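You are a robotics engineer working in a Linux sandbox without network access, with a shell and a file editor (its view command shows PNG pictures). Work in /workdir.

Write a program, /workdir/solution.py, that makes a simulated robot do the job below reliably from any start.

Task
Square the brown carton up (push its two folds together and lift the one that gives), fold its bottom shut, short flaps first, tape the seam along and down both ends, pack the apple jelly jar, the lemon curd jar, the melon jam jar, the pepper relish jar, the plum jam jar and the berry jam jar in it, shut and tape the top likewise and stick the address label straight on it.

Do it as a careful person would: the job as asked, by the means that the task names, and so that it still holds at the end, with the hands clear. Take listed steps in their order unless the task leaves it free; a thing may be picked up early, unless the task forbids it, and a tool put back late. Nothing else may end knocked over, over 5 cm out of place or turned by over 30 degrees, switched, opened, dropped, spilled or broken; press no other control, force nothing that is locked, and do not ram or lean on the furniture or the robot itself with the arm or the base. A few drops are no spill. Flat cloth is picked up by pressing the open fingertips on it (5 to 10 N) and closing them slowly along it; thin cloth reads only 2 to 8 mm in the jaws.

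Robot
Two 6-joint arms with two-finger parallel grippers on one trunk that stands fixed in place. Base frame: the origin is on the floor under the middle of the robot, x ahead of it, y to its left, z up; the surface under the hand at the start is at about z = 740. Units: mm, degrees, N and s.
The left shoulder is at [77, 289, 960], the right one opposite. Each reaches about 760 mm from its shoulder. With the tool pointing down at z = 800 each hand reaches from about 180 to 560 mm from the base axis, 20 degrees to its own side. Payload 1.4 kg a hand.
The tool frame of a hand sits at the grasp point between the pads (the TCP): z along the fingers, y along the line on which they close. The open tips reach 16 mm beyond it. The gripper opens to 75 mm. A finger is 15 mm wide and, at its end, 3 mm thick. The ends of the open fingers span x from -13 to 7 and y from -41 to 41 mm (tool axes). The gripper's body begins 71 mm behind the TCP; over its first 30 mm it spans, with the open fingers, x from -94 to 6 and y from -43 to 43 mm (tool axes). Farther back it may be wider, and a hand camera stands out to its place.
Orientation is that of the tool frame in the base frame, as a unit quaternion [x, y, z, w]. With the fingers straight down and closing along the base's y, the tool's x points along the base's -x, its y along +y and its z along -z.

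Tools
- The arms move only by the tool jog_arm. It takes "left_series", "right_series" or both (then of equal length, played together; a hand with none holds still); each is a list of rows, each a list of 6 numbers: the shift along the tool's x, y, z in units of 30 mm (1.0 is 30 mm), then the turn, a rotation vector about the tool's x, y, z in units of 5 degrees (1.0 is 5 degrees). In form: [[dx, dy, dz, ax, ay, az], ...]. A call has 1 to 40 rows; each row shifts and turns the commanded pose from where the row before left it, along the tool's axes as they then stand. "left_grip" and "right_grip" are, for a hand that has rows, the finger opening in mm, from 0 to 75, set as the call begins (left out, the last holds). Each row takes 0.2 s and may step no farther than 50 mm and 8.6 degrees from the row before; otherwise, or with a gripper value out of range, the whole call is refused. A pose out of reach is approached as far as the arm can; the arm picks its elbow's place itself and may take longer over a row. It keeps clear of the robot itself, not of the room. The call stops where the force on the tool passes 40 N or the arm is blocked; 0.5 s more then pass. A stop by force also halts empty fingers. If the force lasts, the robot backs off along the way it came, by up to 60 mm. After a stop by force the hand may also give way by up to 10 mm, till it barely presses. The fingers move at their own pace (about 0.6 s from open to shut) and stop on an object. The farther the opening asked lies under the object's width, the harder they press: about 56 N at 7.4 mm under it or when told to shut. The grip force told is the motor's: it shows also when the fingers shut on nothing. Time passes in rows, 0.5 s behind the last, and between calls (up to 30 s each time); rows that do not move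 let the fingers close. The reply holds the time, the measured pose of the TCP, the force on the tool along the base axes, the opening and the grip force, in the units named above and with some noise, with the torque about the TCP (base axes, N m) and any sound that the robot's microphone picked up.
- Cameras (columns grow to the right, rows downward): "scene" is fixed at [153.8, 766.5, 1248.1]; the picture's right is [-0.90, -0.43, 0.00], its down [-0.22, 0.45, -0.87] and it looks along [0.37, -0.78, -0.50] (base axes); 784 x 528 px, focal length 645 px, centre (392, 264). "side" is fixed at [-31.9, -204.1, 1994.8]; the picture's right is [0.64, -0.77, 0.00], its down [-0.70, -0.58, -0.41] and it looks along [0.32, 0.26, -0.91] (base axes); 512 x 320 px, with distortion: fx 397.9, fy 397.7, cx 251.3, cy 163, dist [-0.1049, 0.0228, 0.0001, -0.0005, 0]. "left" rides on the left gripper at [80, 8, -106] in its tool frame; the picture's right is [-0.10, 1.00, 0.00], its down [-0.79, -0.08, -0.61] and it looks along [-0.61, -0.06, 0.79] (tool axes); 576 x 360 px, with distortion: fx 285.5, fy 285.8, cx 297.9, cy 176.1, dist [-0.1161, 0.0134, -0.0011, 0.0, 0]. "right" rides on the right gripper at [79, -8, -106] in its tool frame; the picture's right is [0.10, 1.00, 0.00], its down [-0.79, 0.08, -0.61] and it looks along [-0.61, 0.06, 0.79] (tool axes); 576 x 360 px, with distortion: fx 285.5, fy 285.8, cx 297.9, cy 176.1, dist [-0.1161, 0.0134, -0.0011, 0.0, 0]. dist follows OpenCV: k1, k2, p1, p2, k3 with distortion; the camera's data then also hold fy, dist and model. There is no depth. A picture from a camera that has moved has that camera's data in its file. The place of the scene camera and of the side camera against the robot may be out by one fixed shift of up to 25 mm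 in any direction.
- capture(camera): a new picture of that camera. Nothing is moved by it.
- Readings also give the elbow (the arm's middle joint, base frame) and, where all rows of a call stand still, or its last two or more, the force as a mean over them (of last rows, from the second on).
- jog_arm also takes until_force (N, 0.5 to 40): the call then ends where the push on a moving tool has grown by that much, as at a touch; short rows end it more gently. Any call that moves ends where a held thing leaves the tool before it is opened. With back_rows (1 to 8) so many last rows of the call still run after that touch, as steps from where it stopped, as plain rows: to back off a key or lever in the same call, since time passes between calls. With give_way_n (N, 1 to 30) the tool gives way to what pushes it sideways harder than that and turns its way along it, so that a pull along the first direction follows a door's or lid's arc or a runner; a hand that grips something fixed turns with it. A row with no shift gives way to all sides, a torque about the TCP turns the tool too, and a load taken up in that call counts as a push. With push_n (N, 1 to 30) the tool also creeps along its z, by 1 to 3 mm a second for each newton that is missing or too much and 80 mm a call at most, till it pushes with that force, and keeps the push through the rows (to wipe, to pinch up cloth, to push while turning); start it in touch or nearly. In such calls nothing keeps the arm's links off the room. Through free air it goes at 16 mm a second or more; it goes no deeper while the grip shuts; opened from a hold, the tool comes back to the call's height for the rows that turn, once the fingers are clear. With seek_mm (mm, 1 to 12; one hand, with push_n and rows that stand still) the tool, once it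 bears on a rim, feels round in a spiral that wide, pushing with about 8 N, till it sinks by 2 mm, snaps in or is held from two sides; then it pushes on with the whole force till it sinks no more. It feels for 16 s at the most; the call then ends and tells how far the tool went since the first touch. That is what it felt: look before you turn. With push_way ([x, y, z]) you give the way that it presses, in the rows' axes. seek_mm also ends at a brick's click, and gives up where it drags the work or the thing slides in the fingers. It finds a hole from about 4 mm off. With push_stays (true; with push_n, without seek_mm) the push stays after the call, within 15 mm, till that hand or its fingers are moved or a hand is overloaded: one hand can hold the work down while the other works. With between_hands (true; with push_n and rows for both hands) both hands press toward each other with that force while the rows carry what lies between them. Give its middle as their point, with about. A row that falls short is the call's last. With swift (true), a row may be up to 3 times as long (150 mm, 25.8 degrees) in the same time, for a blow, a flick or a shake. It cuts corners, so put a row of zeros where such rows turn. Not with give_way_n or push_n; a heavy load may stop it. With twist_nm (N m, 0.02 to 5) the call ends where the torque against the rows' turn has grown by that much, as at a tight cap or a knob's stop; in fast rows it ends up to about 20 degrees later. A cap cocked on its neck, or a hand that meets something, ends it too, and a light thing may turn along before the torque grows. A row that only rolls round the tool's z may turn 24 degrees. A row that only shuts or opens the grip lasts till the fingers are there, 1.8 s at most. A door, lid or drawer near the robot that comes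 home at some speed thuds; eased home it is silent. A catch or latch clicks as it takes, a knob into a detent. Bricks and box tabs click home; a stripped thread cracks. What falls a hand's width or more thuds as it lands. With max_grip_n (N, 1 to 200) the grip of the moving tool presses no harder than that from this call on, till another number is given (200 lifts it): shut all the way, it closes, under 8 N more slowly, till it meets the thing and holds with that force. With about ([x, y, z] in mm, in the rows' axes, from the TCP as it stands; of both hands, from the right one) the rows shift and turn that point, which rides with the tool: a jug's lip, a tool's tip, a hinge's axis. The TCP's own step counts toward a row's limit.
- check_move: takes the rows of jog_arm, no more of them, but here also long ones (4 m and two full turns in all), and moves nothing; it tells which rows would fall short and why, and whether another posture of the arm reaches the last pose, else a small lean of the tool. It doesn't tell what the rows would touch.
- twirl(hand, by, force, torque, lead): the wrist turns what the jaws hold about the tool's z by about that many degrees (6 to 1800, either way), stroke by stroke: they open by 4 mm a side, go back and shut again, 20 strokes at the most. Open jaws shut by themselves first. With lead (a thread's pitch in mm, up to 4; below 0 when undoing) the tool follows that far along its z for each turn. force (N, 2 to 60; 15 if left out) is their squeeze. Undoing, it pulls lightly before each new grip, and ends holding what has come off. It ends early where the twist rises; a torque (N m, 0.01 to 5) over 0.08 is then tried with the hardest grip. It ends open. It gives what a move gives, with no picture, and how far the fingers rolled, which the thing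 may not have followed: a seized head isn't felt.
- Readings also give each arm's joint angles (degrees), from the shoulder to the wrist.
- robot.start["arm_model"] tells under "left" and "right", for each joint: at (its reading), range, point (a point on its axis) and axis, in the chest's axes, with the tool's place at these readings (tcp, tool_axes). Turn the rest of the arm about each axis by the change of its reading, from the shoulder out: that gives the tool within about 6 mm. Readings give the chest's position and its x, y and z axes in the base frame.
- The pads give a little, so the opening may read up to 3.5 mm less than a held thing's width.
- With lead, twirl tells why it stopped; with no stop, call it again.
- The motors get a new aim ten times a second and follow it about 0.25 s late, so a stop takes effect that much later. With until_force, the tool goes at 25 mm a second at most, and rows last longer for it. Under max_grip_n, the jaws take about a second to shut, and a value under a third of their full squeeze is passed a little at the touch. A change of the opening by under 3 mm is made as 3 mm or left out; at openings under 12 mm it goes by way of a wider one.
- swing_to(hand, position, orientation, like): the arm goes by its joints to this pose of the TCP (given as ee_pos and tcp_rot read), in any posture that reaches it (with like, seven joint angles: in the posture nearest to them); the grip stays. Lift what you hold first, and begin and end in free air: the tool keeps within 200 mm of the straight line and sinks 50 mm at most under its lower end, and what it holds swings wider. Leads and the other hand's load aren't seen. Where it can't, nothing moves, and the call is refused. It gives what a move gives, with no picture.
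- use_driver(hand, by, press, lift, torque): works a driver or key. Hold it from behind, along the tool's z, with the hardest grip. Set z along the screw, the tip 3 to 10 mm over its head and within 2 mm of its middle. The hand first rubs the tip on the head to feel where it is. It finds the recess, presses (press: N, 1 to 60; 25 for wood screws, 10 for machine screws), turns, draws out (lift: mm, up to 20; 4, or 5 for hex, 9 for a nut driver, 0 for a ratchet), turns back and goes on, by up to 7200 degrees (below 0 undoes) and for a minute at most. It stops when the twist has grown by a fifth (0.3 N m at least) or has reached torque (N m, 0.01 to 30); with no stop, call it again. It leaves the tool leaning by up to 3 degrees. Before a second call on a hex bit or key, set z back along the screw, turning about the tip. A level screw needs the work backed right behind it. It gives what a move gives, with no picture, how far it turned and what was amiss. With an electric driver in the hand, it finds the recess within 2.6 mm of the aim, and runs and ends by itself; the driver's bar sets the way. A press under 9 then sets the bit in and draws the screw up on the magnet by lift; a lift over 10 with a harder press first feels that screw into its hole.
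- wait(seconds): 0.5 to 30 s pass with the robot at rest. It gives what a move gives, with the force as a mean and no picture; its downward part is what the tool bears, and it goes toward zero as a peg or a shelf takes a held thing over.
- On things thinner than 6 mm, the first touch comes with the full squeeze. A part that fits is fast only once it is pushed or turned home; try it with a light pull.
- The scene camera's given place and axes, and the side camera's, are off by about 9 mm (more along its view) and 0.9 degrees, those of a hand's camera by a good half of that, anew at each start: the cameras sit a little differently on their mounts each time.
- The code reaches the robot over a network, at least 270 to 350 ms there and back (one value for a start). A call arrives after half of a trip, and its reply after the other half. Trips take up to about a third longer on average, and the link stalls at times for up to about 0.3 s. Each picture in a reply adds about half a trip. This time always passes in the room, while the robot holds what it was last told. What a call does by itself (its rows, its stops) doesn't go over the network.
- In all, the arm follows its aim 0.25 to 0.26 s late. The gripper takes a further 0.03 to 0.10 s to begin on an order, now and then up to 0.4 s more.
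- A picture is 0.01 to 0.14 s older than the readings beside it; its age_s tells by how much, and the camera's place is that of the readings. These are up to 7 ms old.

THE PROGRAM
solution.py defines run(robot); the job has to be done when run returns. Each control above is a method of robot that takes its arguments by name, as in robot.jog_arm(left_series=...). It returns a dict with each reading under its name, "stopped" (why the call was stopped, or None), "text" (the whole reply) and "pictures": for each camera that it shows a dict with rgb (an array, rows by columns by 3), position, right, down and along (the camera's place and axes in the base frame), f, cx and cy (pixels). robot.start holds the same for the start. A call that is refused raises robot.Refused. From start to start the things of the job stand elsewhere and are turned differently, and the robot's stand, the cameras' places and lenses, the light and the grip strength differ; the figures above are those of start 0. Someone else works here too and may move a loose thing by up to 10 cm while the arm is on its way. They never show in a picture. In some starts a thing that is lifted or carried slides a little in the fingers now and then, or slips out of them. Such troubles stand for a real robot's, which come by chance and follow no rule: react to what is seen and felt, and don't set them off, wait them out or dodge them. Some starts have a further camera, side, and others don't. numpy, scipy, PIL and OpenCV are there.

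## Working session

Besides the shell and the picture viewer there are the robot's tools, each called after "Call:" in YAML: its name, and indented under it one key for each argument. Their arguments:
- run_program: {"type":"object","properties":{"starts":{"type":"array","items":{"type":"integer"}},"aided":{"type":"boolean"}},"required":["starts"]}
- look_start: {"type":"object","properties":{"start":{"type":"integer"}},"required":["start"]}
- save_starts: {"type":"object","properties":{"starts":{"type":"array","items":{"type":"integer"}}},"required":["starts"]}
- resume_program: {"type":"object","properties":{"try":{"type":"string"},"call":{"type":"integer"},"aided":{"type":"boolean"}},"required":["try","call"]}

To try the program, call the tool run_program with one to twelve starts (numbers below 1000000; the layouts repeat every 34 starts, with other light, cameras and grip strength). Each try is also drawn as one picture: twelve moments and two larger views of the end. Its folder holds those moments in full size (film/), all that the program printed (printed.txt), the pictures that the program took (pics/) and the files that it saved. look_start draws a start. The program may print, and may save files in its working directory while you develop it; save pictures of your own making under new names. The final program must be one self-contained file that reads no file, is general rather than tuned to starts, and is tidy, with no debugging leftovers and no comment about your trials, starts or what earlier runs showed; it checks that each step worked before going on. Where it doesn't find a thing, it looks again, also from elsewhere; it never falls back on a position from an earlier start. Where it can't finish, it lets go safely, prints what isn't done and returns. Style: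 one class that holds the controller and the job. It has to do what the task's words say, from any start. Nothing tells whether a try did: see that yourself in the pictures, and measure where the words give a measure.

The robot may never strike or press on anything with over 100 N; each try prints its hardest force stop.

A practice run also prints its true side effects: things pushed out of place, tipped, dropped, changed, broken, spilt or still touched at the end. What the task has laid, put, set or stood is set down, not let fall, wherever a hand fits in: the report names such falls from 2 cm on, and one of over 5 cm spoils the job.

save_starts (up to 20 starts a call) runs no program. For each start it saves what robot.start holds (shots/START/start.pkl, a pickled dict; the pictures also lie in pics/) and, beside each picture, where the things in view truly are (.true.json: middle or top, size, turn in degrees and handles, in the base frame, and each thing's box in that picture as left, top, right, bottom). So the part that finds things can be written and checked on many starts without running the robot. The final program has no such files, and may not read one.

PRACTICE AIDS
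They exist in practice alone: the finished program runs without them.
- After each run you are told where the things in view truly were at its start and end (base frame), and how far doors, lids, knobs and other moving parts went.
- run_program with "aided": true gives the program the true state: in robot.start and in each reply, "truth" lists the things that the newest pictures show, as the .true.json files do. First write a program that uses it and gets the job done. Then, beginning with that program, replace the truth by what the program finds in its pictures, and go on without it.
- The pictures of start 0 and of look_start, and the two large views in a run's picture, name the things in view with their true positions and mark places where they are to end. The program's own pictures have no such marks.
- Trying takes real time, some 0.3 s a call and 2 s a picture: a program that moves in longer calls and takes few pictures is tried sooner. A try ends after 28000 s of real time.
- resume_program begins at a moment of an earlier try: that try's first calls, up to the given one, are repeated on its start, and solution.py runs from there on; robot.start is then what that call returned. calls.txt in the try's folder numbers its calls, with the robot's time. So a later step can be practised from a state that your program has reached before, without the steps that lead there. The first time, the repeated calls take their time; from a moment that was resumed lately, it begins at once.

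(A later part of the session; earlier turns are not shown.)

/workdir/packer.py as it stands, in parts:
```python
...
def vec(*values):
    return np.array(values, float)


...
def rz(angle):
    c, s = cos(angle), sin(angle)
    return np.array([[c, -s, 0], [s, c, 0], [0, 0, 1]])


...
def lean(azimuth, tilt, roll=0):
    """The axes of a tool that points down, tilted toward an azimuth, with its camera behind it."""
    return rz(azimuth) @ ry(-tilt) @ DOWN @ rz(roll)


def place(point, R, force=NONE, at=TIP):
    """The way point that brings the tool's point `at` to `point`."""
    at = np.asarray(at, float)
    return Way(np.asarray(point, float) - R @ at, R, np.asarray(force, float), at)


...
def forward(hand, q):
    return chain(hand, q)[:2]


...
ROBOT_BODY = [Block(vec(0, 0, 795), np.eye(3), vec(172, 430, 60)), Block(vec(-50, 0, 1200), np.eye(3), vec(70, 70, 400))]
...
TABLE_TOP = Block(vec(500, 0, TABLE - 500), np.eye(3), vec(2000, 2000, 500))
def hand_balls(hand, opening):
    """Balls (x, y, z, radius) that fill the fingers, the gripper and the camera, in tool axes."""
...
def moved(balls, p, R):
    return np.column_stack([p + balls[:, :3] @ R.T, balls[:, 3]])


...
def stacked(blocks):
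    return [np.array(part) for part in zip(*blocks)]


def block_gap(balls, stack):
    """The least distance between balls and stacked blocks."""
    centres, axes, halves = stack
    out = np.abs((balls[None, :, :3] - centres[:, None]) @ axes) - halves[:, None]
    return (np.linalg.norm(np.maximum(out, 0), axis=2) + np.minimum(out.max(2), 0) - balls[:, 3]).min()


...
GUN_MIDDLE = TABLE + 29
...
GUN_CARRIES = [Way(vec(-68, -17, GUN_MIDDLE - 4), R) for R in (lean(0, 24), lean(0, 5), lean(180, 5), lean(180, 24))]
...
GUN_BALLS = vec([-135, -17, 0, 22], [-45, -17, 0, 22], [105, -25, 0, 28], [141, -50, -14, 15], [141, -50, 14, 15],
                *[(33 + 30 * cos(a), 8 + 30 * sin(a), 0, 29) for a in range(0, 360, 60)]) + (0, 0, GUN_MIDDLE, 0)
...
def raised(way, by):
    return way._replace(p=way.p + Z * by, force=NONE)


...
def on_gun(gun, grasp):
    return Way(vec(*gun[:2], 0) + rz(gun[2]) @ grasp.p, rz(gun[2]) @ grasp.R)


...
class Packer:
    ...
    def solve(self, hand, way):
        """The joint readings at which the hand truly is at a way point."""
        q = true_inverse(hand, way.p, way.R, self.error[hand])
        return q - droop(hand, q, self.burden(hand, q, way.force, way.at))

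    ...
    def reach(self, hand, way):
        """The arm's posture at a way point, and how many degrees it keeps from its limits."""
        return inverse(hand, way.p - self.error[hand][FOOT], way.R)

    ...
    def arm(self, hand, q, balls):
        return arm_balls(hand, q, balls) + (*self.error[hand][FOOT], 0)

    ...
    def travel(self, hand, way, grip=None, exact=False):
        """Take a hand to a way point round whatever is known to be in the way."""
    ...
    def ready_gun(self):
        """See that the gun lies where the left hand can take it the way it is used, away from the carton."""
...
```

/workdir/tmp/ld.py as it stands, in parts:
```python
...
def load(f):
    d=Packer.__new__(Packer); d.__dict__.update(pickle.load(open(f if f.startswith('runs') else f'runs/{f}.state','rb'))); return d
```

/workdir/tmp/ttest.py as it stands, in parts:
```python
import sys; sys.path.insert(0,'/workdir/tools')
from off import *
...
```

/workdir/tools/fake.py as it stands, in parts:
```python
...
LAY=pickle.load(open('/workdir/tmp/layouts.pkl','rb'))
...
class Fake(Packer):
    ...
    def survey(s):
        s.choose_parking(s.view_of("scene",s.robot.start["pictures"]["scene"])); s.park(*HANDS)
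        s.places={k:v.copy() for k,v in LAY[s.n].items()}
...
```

View /workdir/tmp/m.png

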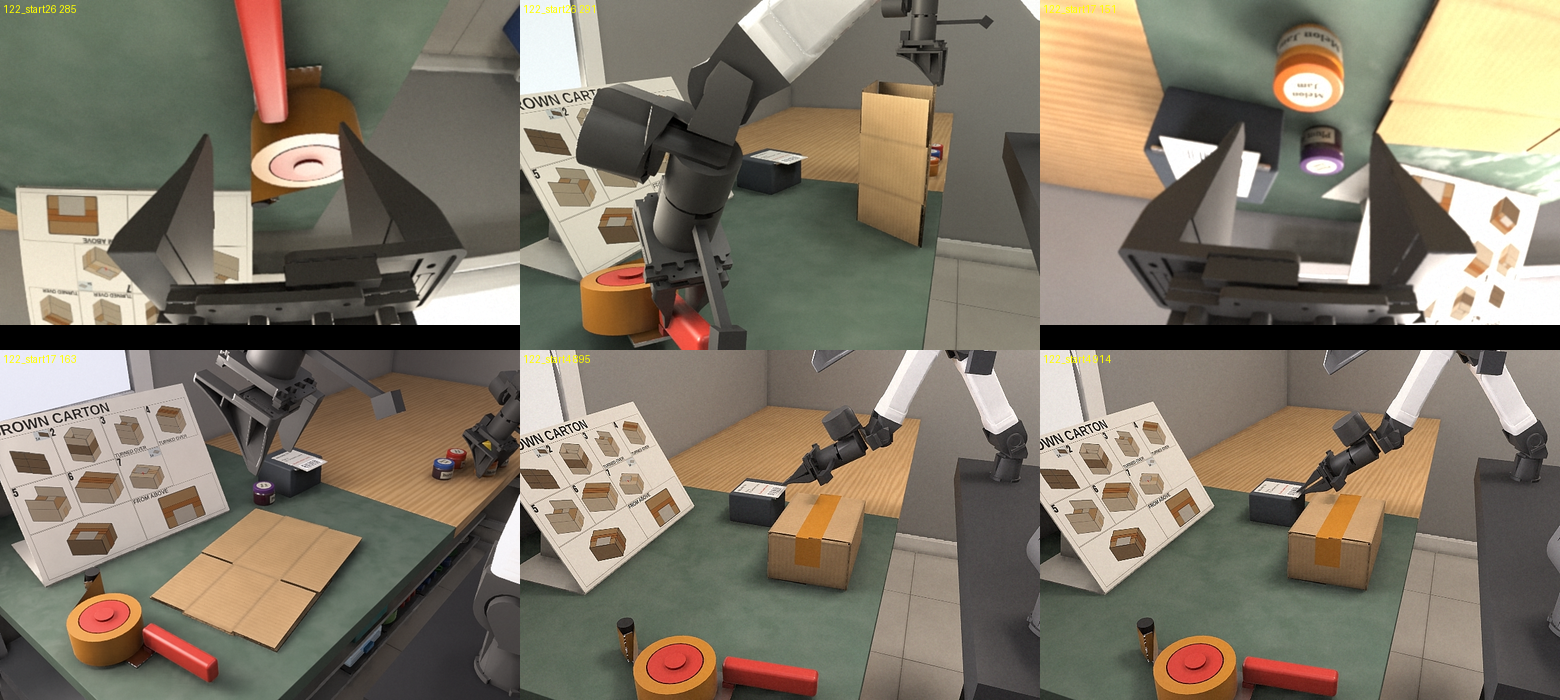

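```bash
cd /workdir; sed -n 288,296p runs/122_start26/calls.txt | cut -c1-200; cat tmp/ld.py; cat > tmp/e1.py <<'E'
import sys,pickle; sys.path.insert(0,'/workdir'); sys.path.insert(0,'/workdir/tools'); sys.path.insert(0,'/workdir/tmp')
from ld import *
np.set_printoptions(precision=0,suppress=True,linewidth=200)
d=load('122_start26/4'); print(d.places['leaflet'],d.places['gun'])
d.places['gun']=vec(539,383,6); d.seek=lambda *a:None; d.park=lambda *a:None
def take_gun(g):
    print('grasp',[i for i,x in enumerate(GUN_CARRIES) if x is g]); w=on_gun(d.places['gun'],g); print(d.reach('left',w),w.p)
    d.holding='gun'; d.load['left']=(3.8,g.R.T @ (vec(20, 0, GUN_MIDDLE) - g.p)); d.carried['left']=moved(GUN_BALLS, -g.R.T @ g.p, g.R.T); d.way['left']=raised(w,20); d.meant['left']=d.solve('left',d.way['left'])
def put(goal,g):
    print('goal',goal); w=raised(on_gun(goal,g),20); print(d.reach('left',w))
    d.play=lambda aims,**k:[print(q,forward('left',q)[0]) for q in aims['left']]
    d.travel('left',w)
d.take_gun=take_gun; d.put_gun=put; d.ready_gun()
E
python tmp/e1.py; ls runs/122_start26/pics | tail -12
```

```text
288 754.1 s jog_arm
289 756.0 s jog_arm
290 760.8 s jog_arm
291 761.1 s capture
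292 762.5 s swing_to
293 763.6 s swing_to
294 764.9 s jog_arm
295 768.7 s jog_arm
296 769.2 s capture
import sys,pickle,glob; sys.path.insert(0,'/workdir')
from packer import *
np.set_printoptions(precision=0,suppress=True,linewidth=200)
def load(f):
    d=Packer.__new__(Packer); d.__dict__.update(pickle.load(open(f if f.startswith('runs') else f'runs/{f}.state','rb'))); return d
[751. 223.  -4.] [539. 381.   8.]
grasp [0]
(array([ -8.,  36., 112.,   9.,  89.,  -2.]), np.float64(43.96439574375362)) [473. 359. 765.]
goal [534. 409. -40.]
(array([-22.,  40.,  96.,  32.,  69., -60.]), np.float64(36.148198432320044))
[ -8.  28. 107.  11.  91.  -4.] [515. 370. 842.]
[ -8.  25. 104.  16.  91.  -4.] [514. 370. 865.]
[ -8.  23. 102.  20.  91.  -4.] [512. 370. 888.]
[ -8.  20. 100.  25.  91.  -4.] [508. 369. 911.]
[ -8.  20. 100.  25.  91.  -4.] [508. 369. 911.]
[ -9.  24. 100.  25.  87.  -9.] [507. 373. 888.]
[-11.  25.  99.  25.  85. -14.] [506. 381. 879.]
[-12.  27.  99.  25.  83. -20.] [506. 389. 870.]
[-13.  29.  98.  26.  81. -25.] [506. 396. 861.]
[-14.  30.  97.  26.  79. -30.] [505. 404. 853.]
[-16.  32.  97.  26.  77. -35.] [505. 412. 844.]
[-17.  33.  96.  26.  75. -41.] [504. 419. 835.]
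[-18.  35.  96.  27.  73. -46.] [504. 426. 826.]
[-19.  37.  95.  27.  71. -51.] [503. 433. 817.]
[-21.  38.  95.  27.  69. -56.] [503. 440. 808.]
[-22.  40.  94.  27.  67. -62.] [502. 446. 800.]
322_left.json
322_left.png
328_left.json
328_left.png
335_scene.json
335_scene.png
340_scene.json
340_scene.png
345_scene.json
345_scene.png
350_scene.json
350_scene.png
```

View /workdir/runs/122_start26/film.png

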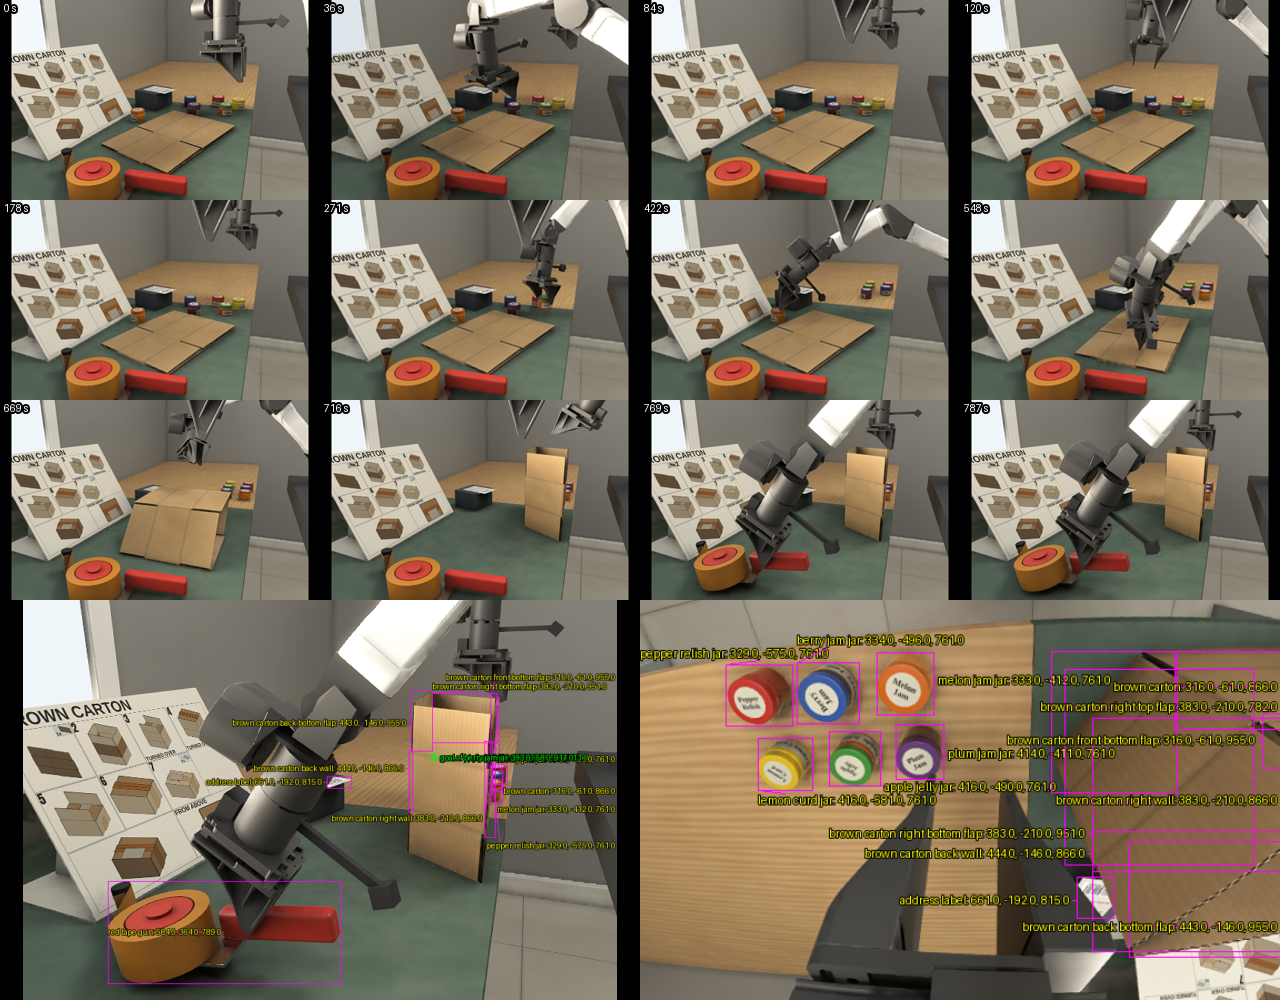

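```bash
cd /workdir; cat > tmp/e1.py <<'E'
import sys,pickle; sys.path.insert(0,'/workdir'); sys.path.insert(0,'/workdir/tools')
from fake import *
d=Fake(0); d.survey()
for n in range(0,34):
    lab=LAY[n]['label']; edge=vec(*lab[:2],815)-rz(lab[2])@X*57; row=[]
    for tilt in (57,65,72,78,84):
        ms=[];bs=[]
        for forth,up in ((-28,3),(22,3),(-45,60)):
            w=place(edge+rz(lab[2])@vec(forth,0,up),lean(lab[2],tilt,90)); q,m=d.reach('right',w); ms.append(m)
            bs.append(block_gap(d.arm('right',q,hand_balls('right',36))[:-3],stacked(ROBOT_BODY+[TABLE_TOP])))
        row.append('%3d/%3d'%(min(ms),min(bs)))
    print(n,lab,*row,q)
E
python tmp/e1.py; python - <<'E'
import json,glob
for n in (4,5):
    for f in sorted(glob.glob(f'/workdir/shots/{n}/pics/*scene.true.json')):
        J=json.load(open(f)); J=J if isinstance(J,list) else J.get('things',J)
        for t in J:
            if 'label' in t['name']: print(t)
E
```

```text
0 [ 550. -160.    0.]  15/ 57  16/ 51  -1/ 22 -15/  3 -28/ -3 [  26.   44.  161. -108.  115.   93.]
1 [ 557. -164.    7.]  22/ 57  15/ 55  -2/ 30 -16/ 12 -28/  6 [  15.   44.  161. -109.   98.   91.]
2 [ 600. -117.    4.]  17/ 57  19/ 55  11/ 48  -1/ 38 -12/ 29 [ 25.  43. 148. -94. 111.  92.]
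3 [664. -91.   4.]  17/ 57  19/ 55  21/ 48  12/ 38   2/ 29 [ 25.  46. 131. -80. 110.  92.]
4 [ 606. -119.    1.]  14/ 57  16/ 55  13/ 48   0/ 38 -10/ 29 [ 27.  43. 146. -92. 116.  93.]
5 [662. -61.  -3.]   7/ 57  11/ 55  15/ 48  19/ 38   8/ 29 [ 34.  48. 124. -75. 127.  94.]
6 [ 662. -253.   -3.]  24/ 57  25/ 55  16/ 48   4/ 38  -6/ 29 [  4.  44. 141. -88.  97.  91.]
7 [ 582. -158.   11.]  28/ 57  20/ 55   3/ 48  -9/ 38 -20/ 29 [  11.   43.  155. -102.   90.   90.]
8 [ 755. -114.   -4.]  14/ 57  16/ 55  19/ 48  22/ 38  19/ 29 [ 22.  54. 108. -65. 116.  93.]
9 [733. -96.   2.]  17/ 57  19/ 55  21/ 48  23/ 38  15/ 29 [ 21.  52. 114. -69. 109.  92.]
10 [ 600. -181.   13.]  31/ 57  23/ 55   7/ 48  -5/ 38 -16/ 29 [  3.  43. 151. -97.  80.  89.]
11 [ 591. -245.    0.]  26/ 57  18/ 55   1/ 48 -11/ 36 -23/ 29 [   3.   43.  157. -104.   93.   90.]
12 [ 588. -220.    0.]  23/ 57  18/ 55   2/ 48 -11/ 34 -23/ 28 [   9.   43.  157. -104.   99.   91.]
13 [ 637. -102.   26.]  36/ 57  34/ 55  21/ 48  10/ 38   0/ 29 [  6.  45. 135. -83.  70.  88.]
14 [ 666. -154.   18.]  34/ 57  33/ 55  22/ 48  11/ 38   0/ 29 [  3.  46. 133. -82.  75.  88.]
15 [ 674. -254.   14.]  38/ 57  36/ 55  24/ 48  12/ 38   1/ 29 [-10.  46. 131. -81.  66.  87.]
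16 [ 627. -169.    1.]  20/ 57  21/ 55  12/ 48   0/ 38 -10/ 29 [ 17.  43. 145. -92. 106.  92.]
17 [ 666. -114.   -3.]  12/ 57  15/ 55  18/ 48  14/ 38   2/ 29 [ 26.  46. 130. -79. 119.  93.]
18 [ 717. -204.  -10.]  14/ 57  16/ 55  19/ 48  18/ 38   8/ 29 [ 16.  48. 123. -75. 116.  93.]
19 [ 665. -152.    0.]  18/ 57  20/ 55  20/ 48   9/ 38  -1/ 29 [ 18.  45. 135. -84. 108.  92.]
20 [ 601. -248.    6.]  30/ 57  21/ 55   5/ 48  -7/ 38 -18/ 29 [  -4.   43.  153. -100.   80.   89.]
21 [542. -65.   4.]   8/ 57  11/ 55   9/ 28  -4/  9 -17/  1 [ 41.  42. 152. -97. 127.  94.]
22 [ 600. -160.    0.]  17/ 57  19/ 55   8/ 48  -4/ 38 -15/ 29 [ 21.  43. 151. -97. 111.  92.]
23 [ 646. -161.    1.]  19/ 57  21/ 55  16/ 48   4/ 38  -6/ 29 [ 17.  44. 141. -88. 106.  92.]
24 [ 700. -110.    0.]  16/ 57  18/ 55  20/ 48  18/ 38   8/ 29 [ 23.  48. 123. -75. 113.  93.]
25 [ 643. -217.   -2.]  22/ 57  23/ 55  13/ 48   1/ 38  -9/ 29 [ 10.  43. 144. -91. 102.  91.]
26 [ 661. -192.  -17.]   3/ 57   7/ 55  12/ 48  14/ 38   2/ 29 [ 25.  45. 132. -79. 132.  95.]
27 [ 646. -159.    3.]  21/ 57  22/ 55  16/ 48   4/ 38  -6/ 29 [ 16.  44. 141. -88. 103.  91.]
28 [ 593. -167.    4.]  22/ 57  21/ 55   5/ 48  -7/ 38 -19/ 29 [  16.   43.  153. -100.  102.   91.]
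29 [639. -79.   5.]  16/ 57  18/ 55  20/ 48   9/ 38  -1/ 29 [ 27.  45. 136. -84. 112.  92.]
30 [ 649. -175.   -1.]  19/ 57  20/ 55  16/ 48   4/ 38  -6/ 29 [ 16.  44. 141. -88. 107.  92.]
31 [ 643. -215.    2.]  25/ 57  26/ 55  13/ 48   1/ 38  -9/ 29 [  6.  43. 144. -91.  94.  90.]
32 [ 510. -253.   20.]  20/ 57  14/ 48   0/ 18 -16/ -4 -31/-14 [ -24.   44.  163. -109.   46.   84.]
33 [ 576. -157.  -13.]   0/ 57   3/ 55   9/ 48   2/ 33 -11/ 26 [ 36.  42. 148. -91. 139.  97.]
{'name': 'address label', 'centre': [606.0, -119.0, 815.0], 'size': [76.0, 114.0, 0.0], 'yaw': -89.0, 'tilt': 0, 'foot_top_z': [814.0, 816.0], 'box': [335, 198, 415, 224]}
{'name': 'label feeder', 'centre': [632.0, -119.0, 777.0], 'size': [120.0, 118.0, 75.0], 'yaw': -89.0, 'tilt': 0, 'foot_top_z': [740.0, 815.0], 'box': [315, 193, 404, 267]}
{'name': 'address label', 'centre': [662.0, -61.0, 815.0], 'size': [76.0, 114.0, 0.0], 'yaw': -93.0, 'tilt': 0, 'foot_top_z': [814.0, 816.0], 'box': [305, 217, 381, 238]}
```

```bash
cd /workdir; wc -l src/*; cat src/40_motion.py
```

```text
   185 src/10_geometry.py
    28 src/20_model.py
   101 src/30_shapes.py
   124 src/33_things.py
   249 src/36_vision.py
    24 src/38_kinds.py
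   240 src/39_poses.py
   268 src/40_motion.py
   240 src/50_seeing.py
    58 src/55_watching.py
   146 src/60_jars.py
    67 src/62_placing.py
   128 src/65_opening.py
   225 src/70_shutting.py
    89 src/75_turning.py
    67 src/80_job.py
  2239 total


class Packer:
    """The controller of both arms and the packing job."""

    class Failed(Exception):
        """A step that could not be done."""

    def __init__(self, robot):
        self.robot = robot
        self.reading = robot.start
        self.error = {h: np.zeros(len(ARM_SPREAD)) for h in HANDS}
        self.error["scene"] = np.zeros(6)
        self.load = {h: (0.0, NONE) for h in HANDS}
        self.sense = {h: np.zeros(6) for h in HANDS}
        self.trim = {h: np.zeros(6) for h in HANDS}
        self.holding = self.taken = None
        self.carried = {h: np.zeros((0, 4)) for h in HANDS}
        self.places, self.parking, self.packed, self.sounds = {"clutter": NONE}, {}, [], []
        self.carton = self.gun_home = None
        self.gains = {camera: white_balance(robot.start["pictures"][camera]["rgb"]) for camera in self.error}
        self.aim, self.meant, self.way, self.seat = {}, {}, {}, {}
        for hand in HANDS:
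            self.resync(hand)
            (p, R), (eye, axes) = self.pose(hand), camera_pose(robot.start["pictures"][hand])
            self.seat[hand] = (R.T @ (eye - p), R.T @ axes)

    def note(self, *words):
        pass

    def require(self, condition, otherwise):
        if not condition:
            raise self.Failed(otherwise)

    # ------------------------------------------------------------ where the hands are

    def joints(self, hand):
        R = Rotation.from_quat(self.reading[hand + "_tcp_rot"]).as_matrix()
        return inverse(hand, np.array(self.reading[hand + "_ee_pos"]), R)[0]

    def opening(self, hand):
        return self.reading[hand + "_opening"]

    def burden(self, hand, q, force=NONE, at=TIP):
        """Joint torques for what the hand carries and for the force that it exerts."""
        weight, centre = self.load[hand]
        return torques(hand, q, weight * Z, centre) + torques(hand, q, force, at)

    def links(self, hand, q):
        """The angles of the links when the motors read q."""
        way = self.way.get(hand, Way(NONE, DOWN))
        return q + droop(hand, q, self.burden(hand, q, way.force, way.at)) - PLAY * self.sense[hand]

    def pose(self, hand):
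        """The TCP's true pose, as far as it is known."""
        return true_pose(hand, self.links(hand, self.joints(hand)), self.error[hand])

    def point(self, hand, at=TIP):
        p, R = self.pose(hand)
        return p + R @ at

    def resync(self, hand):
        """After a call that fell short the arm's aim is where it stands."""
        self.aim[hand] = self.meant[hand] = self.joints(hand)
        self.trim[hand] = np.zeros(6)
        self.way.pop(hand, None)
        self.way[hand] = Way(*self.pose(hand))

    def anchor(self, hand):
        """Give an arm a fresh aim where it stands, whatever it was last told."""
        self.resync(hand)
        aim = self.aims_along(hand, [self.way[hand]])[0]
        p, R = forward(hand, aim)
        with suppress(self.robot.Refused):
            self.reading = self.robot.swing_to(hand=hand, position=p.tolist(), like=list(self.reading[hand + "_joint angles"]),
                                               orientation=Rotation.from_matrix(R).as_quat().tolist())
            self.aim[hand] = aim

    def solve(self, hand, way):
        """The joint readings at which the hand truly is at a way point."""
        q = true_inverse(hand, way.p, way.R, self.error[hand])
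        return q - droop(hand, q, self.burden(hand, q, way.force, way.at))

    # ------------------------------------------------------------ moving

    def aims_along(self, hand, ways):
        """Joint aims that make up for the arm's give and friction along a path."""
        aims = []
        for way in ways:
            q = self.solve(hand, way)
            step = (q - self.meant[hand]) / 0.25
            self.sense[hand] = np.clip(self.sense[hand] + step, -1, 1)
            self.meant[hand], self.way[hand] = q, way
            lead = GIVE * self.burden(hand, q, way.force, way.at) + (FRICTION + PLAY) * self.sense[hand]
            aims.append(q + lead + self.trim[hand])
        return aims

    def rows(self, hand, start, aims):
        p, R = forward(hand, start)
        rows = []
        for q in aims:
            p1, R1 = forward(hand, q)
            rows.append(np.r_[R.T @ (p1 - p) / 30, turn_of(R.T @ R1) / 5])
            p, R = p1, R1
        return np.array(rows)

    def play(self, aims, grip=None, rest=1):
        """Run series of joint aims; fails where the robot stops short."""
        series = {h: [self.aim[h]] for h in aims}
        for k in range(max(len(a) for a in aims.values()) + rest):
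            goal = {h: np.clip(a[min(k, len(a) - 1)], LOW + 0.5, HIGH - 0.5) for h, a in aims.items()}
            sizes = np.array([self.rows(h, series[h][-1], [goal[h]])[0] for h in aims])
            shift, swing = np.linalg.norm(sizes.reshape(-1, 2, 3), axis=2).max(0) * (30, 5)
            count = 1 + int(max(shift / 45, swing / 8))
            for h in aims:
                series[h] += list(np.linspace(series[h][-1], goal[h], count + 1)[1:])
        for first in range(1, min(map(len, series.values())), 40):
            call = {h + "_grip": float(opening) for h, opening in (grip or {}).items()}
            for h in aims:
                part = series[h][first:first + 40]
                call[h + "_series"] = self.rows(h, self.aim[h], part).tolist()
                self.aim[h] = part[-1]
            self.reading = self.robot.jog_arm(**call)
            self.sounds += re.findall(r"\w+", " ".join(re.findall(r"heard: (.*)", self.reading["text"])))
            why = self.reading["stopped"] or ""
            if "held thing left" in why and not self.holding:
                first += int(re.search(r"row (\d+)", why)[1]) - 1
                rest_of_way = {h: series[h][first:] if h in aims else [self.aim[h]] for h in HANDS}
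                self.aim = {h: self.joints(h) for h in HANDS}
                return self.play(rest_of_way, grip, 0)
            if why or "out of reach" in self.reading["text"]:
                for h in HANDS if why else aims:
                    self.resync(h)
                raise self.Failed(why or "a place was out of reach")

    def move(self, paths, step=20, swing=5, **options):
        """Take one hand or both along straight pieces through way points, in step."""
        fine = {h: [self.way[h]] for h in paths}
        for k in range(max(len(p) for p in paths.values())):
            legs = {h: (fine[h][-1], p[min(k, len(p) - 1)]) for h, p in paths.items()}
            count = 1 + int(max(max(np.linalg.norm(b.p - a.p) / step,
                                    np.linalg.norm(turn_of(a.R.T @ b.R)) / swing,
                                    np.linalg.norm(b.force - a.force) / 3) for a, b in legs.values()))
            for h, (a, b) in legs.items():
                fine[h] += [blend(a, b, (i + 1) / count) for i in range(count)]
        self.play({h: self.aims_along(h, fine[h][1:]) for h in paths}, **options)

    def settle(self, *hands):
        """Bring hands in free air the last millimetres to their way points."""
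        for _ in range(2):
            aims = {}
            for h in hands:
                off = np.linalg.norm(self.miss(h))
                self.require(off < 28, f"the {h} hand is held up")
                if off < 1.5:
                    continue
                short = np.clip(self.meant[h] + PLAY * self.sense[h] - self.joints(h), -5, 5)
                short[np.abs(short) < 0.12] = 0
                sense = np.where(short == 0, self.sense[h], np.sign(short))
                self.trim[h] = np.clip(self.trim[h] + 0.4 * short, -3, 3)
                aims[h] = [self.aim[h] + short + 0.8 * FRICTION * (sense - self.sense[h])]
                self.sense[h] = sense
            if not aims:
                break
            self.play(aims, rest=2)

    def go(self, hand, *ways, grip=None, exact=False, **options):
        self.move({hand: ways}, grip=None if grip is None else {hand: grip}, rest=2 if exact else 1, **options)
        if exact:
            self.settle(hand)

    def grip(self, hand, opening):
        self.play({hand: [self.aim[hand]]}, grip={hand: opening}, rest=3)
        return self.opening(hand)

    def rest(self, hand):
        self.play({hand: [self.aim[hand]]}, rest=1)

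    def heard(self, *kinds):
        """The sounds of these kinds since this was last asked."""
        sounds, self.sounds = self.sounds, []
        return [sound for sound in sounds if sound in kinds]

    def shifted(self, hand, by):
        return self.way[hand]._replace(p=self.way[hand].p + by, force=NONE)

    def miss(self, hand):
        """From where the hand is meant to be to where it is."""
        way = self.way[hand]
        return self.point(hand, way.at) - way.p - way.R @ way.at

    def feel(self, ways, tries=2):
        """Press hands on surfaces with their way points' forces; gives how far beyond these the surfaces lie."""
        depths = dict.fromkeys(ways, 0.0)
        for _ in range(tries):
            self.move({h: [w._replace(p=w.p + unit(w.force) * depths[h])] for h, w in ways.items()}, step=5, rest=2)
            depths = {h: depths[h] + self.miss(h) @ unit(w.force) for h, w in ways.items()}
        return depths

    # ------------------------------------------------------------ keeping clear

    def reach(self, hand, way):
        """The arm's posture at a way point, and how many degrees it keeps from its limits."""
        return inverse(hand, way.p - self.error[hand][FOOT], way.R)

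    def posture(self, hand):
        return self.reach(hand, self.way[hand])[0]

    def arm(self, hand, q, balls):
        return arm_balls(hand, q, balls) + (*self.error[hand][FOOT], 0)

    def arm_now(self, hand):
        return self.arm(hand, self.posture(hand), self.balls(hand))

    def balls(self, hand, opening=None):
        opening = self.opening(hand) if opening is None else opening
        return np.vstack([hand_balls(hand, opening), self.carried[hand]])

    def obstacles(self, but=()):
        things = {name: placed_blocks(KINDS[name].solid, vec(x, y, 0), rz(yaw)) for name, (x, y, yaw) in self.places.items()}
        things.update(table=[TABLE_TOP], carton=carton_blocks(self.carton) if self.carton else [])
        return stacked(ROBOT_BODY + [b for name, blocks in things.items() if name not in but for b in blocks])

    def clearance(self, hand, opening=None, but=()):
        """A function that tells how far a posture of the arm keeps from everything else."""
        other = OTHER[hand]
        balls, beside, blocks = self.balls(hand, opening), self.arm_now(other), self.obstacles([*but, self.holding])

        def clearance(q):
            arm = self.arm(hand, q, balls)
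            return min(np.inf if other in but else gap(arm, beside),
                       gap(arm[:len(balls)], arm[-4:]), block_gap(arm[:-3], blocks))
        return clearance

    def room(self, hand, opening, but=()):
        """A function that tells how much room, in reach and among things, a hand has at way points."""
        clearance = self.clearance(hand, opening, [*but, OTHER[hand]])

        def room(*ways):
            postures, margins = zip(*(self.reach(hand, way) for way in ways))
            reach = min(margins)
            return min(CLEAR, 2 * reach, *(map(clearance, postures) if reach > 0 else ())) + min(reach, 30) / 20
        return room

    def room_for(self, blocks, but=()):
        """How far blocks on the table keep from the things there."""
        points = block_shape(blocks, 25).points
        return min(CLEAR, block_gap(np.column_stack([points, 0 * points[:, 0]]), self.obstacles([*but, "table"])))

    def travel(self, hand, way, grip=None, exact=False):
        """Take a hand to a way point round whatever is known to be in the way."""
        goal, margin = self.reach(hand, way)
        self.require(margin > -5, f"the {hand} hand cannot reach its place")
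        above = [self.reach(hand, raised(backed(end, back), up)) for end in (self.way[hand], way)
                 for up, back in ((40, 0), (90, 0), (150, 0), (220, 0), (0, 50), (40, 50), (90, 100))]
        clearance = self.clearance(hand, max(self.opening(hand), grip or 0))
        path = route(self.posture(hand), goal, clearance, [q for q, left in above if left > -20])
        self.require(path is not None, f"there is no free way for the {hand} hand")
        ways = []
        for a, b in zip(path, path[1:]):
            count = 1 + int(np.abs(b - a) @ vec(1, 1, 1, 0.6, 0.6, 0.6) / 8)
            poses = [forward(hand, q) for q in np.linspace(a, b, count + 1)[[*range(1, count + 1), count]]]
            ways += [Way(p + self.error[hand][FOOT], R) for p, R in poses]
        self.play({hand: self.aims_along(hand, ways[:-2] + [way])}, rest=2 if exact else 1,
                  grip=None if grip is None else {hand: grip})
        if exact:
            self.settle(hand)
```

```bash
cd /workdir; cat src/60_jars.py src/80_job.py
```

```text
    # ------------------------------------------------------------ carrying

    def take(self, hand, name, widths, weight=0, centre=NONE, balls=()):
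        """Shut the fingers on a thing whose width lies between two, and from now on reckon with its load."""
        self.require(np.linalg.norm(self.miss(hand)) < 13, f"the {hand} hand's fingers did not get about the {name}")
        opening = self.grip(hand, max(widths[0] - 5, 0))
        self.require(widths[0] < opening < widths[1], f"the {hand} hand missed the {name}")
        self.holding, self.load[hand], self.carried[hand] = name, (weight, centre), np.reshape(balls, (-1, 4))
        self.taken = hand, self.way[hand], opening

    def release(self, hand, opening):
        self.holding, self.load[hand], self.carried[hand] = None, (0.0, NONE), np.zeros((0, 4))
        self.grip(hand, opening)

    def set_down(self, hand, way, opening):
        """Lower what is held till something bears it, and let it go."""
        self.go(hand, raised(way, 8), step=10)
        self.load[hand] = (0.0, NONE)
        self.go(hand, raised(way, -2), step=5)
        self.release(hand, opening)

    def strokes(self, hand, name, path, contact, opening):
        """Ways for fingertips to go with a point of a thing through places (x, y, yaw), each as far as
        it can, the longest first. Open fingers turn with the thing."""
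        room, strokes = self.room(hand, opening, [name, "table"]), []
        for azimuth, tilt in product(range(-180, 180, 20), (0, 15, 28)):
            ways = (place(at * (1, 1, 0) + rz(at[2]) @ contact, lean(azimuth + at[2] * bool(opening), tilt)) for at in path)
            strokes.append(list(takewhile(lambda way: room(way, raised(way, 50)) > 8, ways)))
        return sorted(filter(len, strokes), key=lambda ways: -len(ways) - room(ways[0], ways[-1]) / 10)[:12]

    def slide(self, name, path, top, span, weight):
        """Press on top of a thing and slide it along a path: with both hands, span apart, if they
        can, else with one. Gives the place reached."""
        path = np.array(list(takewhile(lambda at: abs(at[2] - path[0, 2]) < 64, path)))
        across = rz(-(path[0, 2] + path[-1, 2]) / 2) @ Y * span / 2

        def length(pair):
            """For how many steps two strokes keep the arms apart, and a little more the wider apart they are."""
            gaps = (gap(*(self.arm(h, self.reach(h, way)[0], hand_balls(h, 0)) for h, way in zip(HANDS, ways))) for ways in zip(*pair))
            gaps = list(takewhile(lambda apart: apart > 22, gaps))
            return len(gaps) + min([*gaps, 45]) / 50
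        pair = max(product(*(self.strokes(h, name, path, Z * top + across * SIDE[h], 0) for h in HANDS)), key=length, default=())
        if length(pair) >= min(len(path), 6):
            strokes, opening = {hand: ways[:int(length(pair))] for hand, ways in zip(HANDS, pair)}, 0
        else:
            singles = [(hand, ways) for hand, offset in product(HANDS, (NONE, X, -X, Y, -Y))
                       for ways in self.strokes(hand, name, path, Z * top + offset * span / 4, 75)[:1]]
            self.require(singles, "cannot slide the carton")
            strokes, opening = dict([max(singles, key=lambda single: len(single[1]))]), 75
        for hand in sorted(HANDS, key=lambda h: -np.linalg.norm(self.way[h].p - self.parking[h].p)):
            self.travel(hand, raised(strokes[hand][0], 45) if hand in strokes else self.parking[hand], grip=opening)
        self.settle(*strokes)
        depths = self.feel({hand: ways[0]._replace(force=-5 * Z) for hand, ways in strokes.items()})
        self.require(max(map(abs, depths.values())) < 11, "the fingers did not come down on the carton")
        press, drag = (8 + weight / 2) / len(strokes), (8 + 1.5 * weight) / 4 / len(strokes)

        def dragging(hand, way, toward):
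            return raised(way, -depths[hand])._replace(force=unit(toward * (1, 1, 0) + 0.5 * Z) * (drag, drag, 0) - press * Z)
        self.move({hand: [dragging(hand, b, b.p - a.p) for a, b in zip(ways[:1] + ways, ways)]
                   for hand, ways in strokes.items()}, step=16, rest=2)
        for _ in range(2):
            short = {h: (ways[-1].p + ways[-1].R @ TIP - self.point(h)) * (1, 1, 0) for h, ways in strokes.items()}
            self.move({h: [dragging(h, raised(self.shifted(h, 0.7 * by), depths[h]), by)] for h, by in short.items()}, rest=2)
        self.move({hand: [self.shifted(hand, NONE), self.shifted(hand, 50 * Z)] for hand in strokes})
        return path[min(map(len, strokes.values())) - 1]

    # ------------------------------------------------------------ the jars

    def jar_hold(self, hand, name, spot, tilt, height):
        """The roomiest way to hold a jar that stands on a spot, with its room."""
        room = self.room(hand, WIDE, [name])
        ways = [on_jar(spot, azimuth, tilt, height) for azimuth in range(-180, 180, 10)]
        return max(((room(way, over(way), raised(way, 60)), way) for way in ways), key=lambda result: result[0])

    def pick_jar(self, hand, name, tilt, height):
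        self.approach(hand, name, lambda spot: over(self.jar_hold(hand, name, spot, tilt, height)[1]), WIDE)
        way = place(vec(*self.places[name][:2], height), self.way[hand].R, at=self.way[hand].at)
        self.go(hand, over(way, 0.7), over(way, 0.42), step=10, exact=True)
        self.go(hand, way, step=6, exact=True)
        middle = way.at + way.R.T @ Z * ((TABLE + JAR_TOP) / 2 - height)
        self.take(hand, name, (45, 55), JAR_WEIGHT, middle, [*middle, 33])
        self.go(hand, raised(way, 25), step=10)

    def free_spots(self, name, xs, ys):
        """Spots on the table where a jar has room, those nearest to the right arm first."""
        obstacles, edge = self.obstacles([name, "table"]), self.places["table edge"][0]
        return sorted((vec(x, y, 0) for y, x in product(ys, xs)
                       if x > edge + 42 and block_gap(vec([x, y, JAR_TOP, 26]), obstacles) > 22), key=stretch)

    def jar_move(self, name):
        """A hand, a tilt and a way point that bring a jar aside, or else nearer; None if there is none."""
        first, count = max(self.places["table edge"][0] + 45, 280), len(self.jars_in_the_way())
        aside = self.free_spots(name, first + np.arange(3) * 84, ASIDE - np.arange(5) * 84)
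        aside = aside[:count][::-1] + aside[count:count + 2]
        nearer = [spot for spot in self.free_spots(name, range(420, 601, 45), range(-300, 1, 50))
                  if stretch(spot) < stretch(self.places[name]) - 30]
        for least, (hand, spots) in product((6, 0, -6), (("right", aside), ("right", nearer), ("left", nearer))):
            tilts = [tilt for tilt in (10, 25, 40, -15, 50, 56, 63, 65)
                     if self.jar_hold(hand, name, self.places[name], tilt, CARRY_HEIGHT)[0] > least]
            for spot, tilt in product(spots, tilts):
                room, way = self.jar_hold(hand, name, spot, tilt, CARRY_HEIGHT)
                if room > least:
                    return hand, tilt, way
        return None

    def jars_in_the_way(self):
        names = [name for name in JAR_HUES if self.places[name][1] > ASIDE + 25]
        return sorted(names, key=lambda name: stretch(self.places[name]))

    def clear_table(self):
        """Stand the jars at the side, and fetch those behind the carton once that has been drawn nearer."""
        for _ in range(14):
            waiting = self.jars_in_the_way()
            if not waiting:
                return
            name, move = next(((name, move) for name in waiting if (move := self.jar_move(name))), (None, None))
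            if not move:
                self.slide_flat(self.turning_room)
                self.require(any(map(self.jar_move, waiting)), f"cannot reach the {waiting[0]}")
                continue
            hand, tilt, way = move
            self.park(OTHER[hand])
            self.pick_jar(hand, name, tilt, CARRY_HEIGHT)
            self.travel(hand, raised(way, 25))
            self.set_down(hand, way, WIDE)
            self.places[name] = vec(*(way.p + way.R @ way.at)[:2], 0)
            self.go(hand, over(way))
            if not self.locate(name, self.look(hand), 24):
                self.seek(hand, name)
        raise self.Failed("the jars do not stay aside")

    def pack(self):
        for slot in SLOTS[len(self.packed):]:
            name = max((name for name in JAR_HUES if name not in self.packed), key=lambda name: stretch(self.places[name]) / 50
                       + min(self.jar_hold("right", name, self.places[name], slot.tilt, slot.hold)[0], 6))
            self.shift(self.packing_ease)
            self.pick_jar("right", name, slot.tilt, slot.hold)
            above, entry, *inside, down = into_slot(self.carton, slot)
            self.travel("right", above)
            self.go("right", entry, exact=True)
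            self.go("right", *inside, step=10, exact=True)
            self.set_down("right", down, 60)
            self.packed.append(name)
            del self.places[name]
            self.go("right", *inside[::-1], entry, above, step=10)

    # ------------------------------------------------------------ the job

    def steps(self):
        def shutting(end):
            return [(f"fold the {end}'s right flap", lambda: self.fold_short_flap(RIGHT)),
                    (f"fold the {end}'s left flap", lambda: self.fold_short_flap(LEFT)),
                    (f"fold the {end}'s long flaps", self.fold_long_flaps),
                    (f"tack the {end}", self.tack),
                    (f"tape the {end}", self.tape)]
        return [("find the things", self.survey),
                ("move the jars aside", self.clear_table),
                ("square the carton up", self.square_up),
                ("stand the carton up", self.stand_up),
                ("lay the tape gun ready", self.ready_gun),
                *shutting("bottom"),
                ("tip the carton over", self.tip_over),
                ("set the carton upright", self.set_upright),
                ("pack the jars", self.pack),
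                *shutting("top"),
                ("put the tape gun back", self.return_gun),
                ("make room for the label", self.make_room_for_label),
                ("stick the label on", self.stick_label),
                ("draw the hands back", lambda: self.park(*HANDS))]

    def withdraw(self):
        """Put down or let go of what is held, and take both hands away."""
        for hand in HANDS:
            self.anchor(hand)
        if self.holding in ("gun", *JAR_HUES):
            hand, way, width = self.taken
            self.rest(hand)
            if abs(self.opening(hand) - width) < 4:
                self.travel(hand, raised(way, 20), exact=True)
                self.set_down(hand, way, WIDE)
            else:
                self.places[self.holding] = vec(*self.point(hand, self.load[hand][1])[:2], self.places[self.holding][2])
        for hand in HANDS:
            self.release(hand, min(self.opening(hand) + 12, WIDE))
            if np.linalg.norm(self.way[hand].p - self.parking[hand].p) > 30:
                ways = [way for way in (backed(self.way[hand], 45), raised(backed(self.way[hand], 45), 35)) if self.reach(hand, way)[1] > 2]
                with suppress(self.Failed):
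                    self.go(hand, self.way[hand], *ways, step=10)
                if np.linalg.norm(self.miss(hand)) > 20:
                    self.anchor(hand)
        self.park(*HANDS)

    def work(self):
        """Do the steps in turn, each with a few tries; tell what is left if one cannot be done."""
        steps, troubles = self.steps(), []
        while steps and len(troubles) < 4:
            try:
                if troubles:
                    self.withdraw()
                steps[0][1]()
                steps, troubles = steps[1:], []
            except (self.Failed, self.robot.Refused) as trouble:
                self.note("TROUBLE", steps[0][0], trouble)
                troubles.append(trouble)
        if steps:
            print(f"Stopped: {troubles[-1]}. Not done: " + "; ".join(text for text, _ in steps) + ".")
            with suppress(self.Failed, self.robot.Refused):
                self.withdraw()


def run(robot):
    Packer(robot).work()
```

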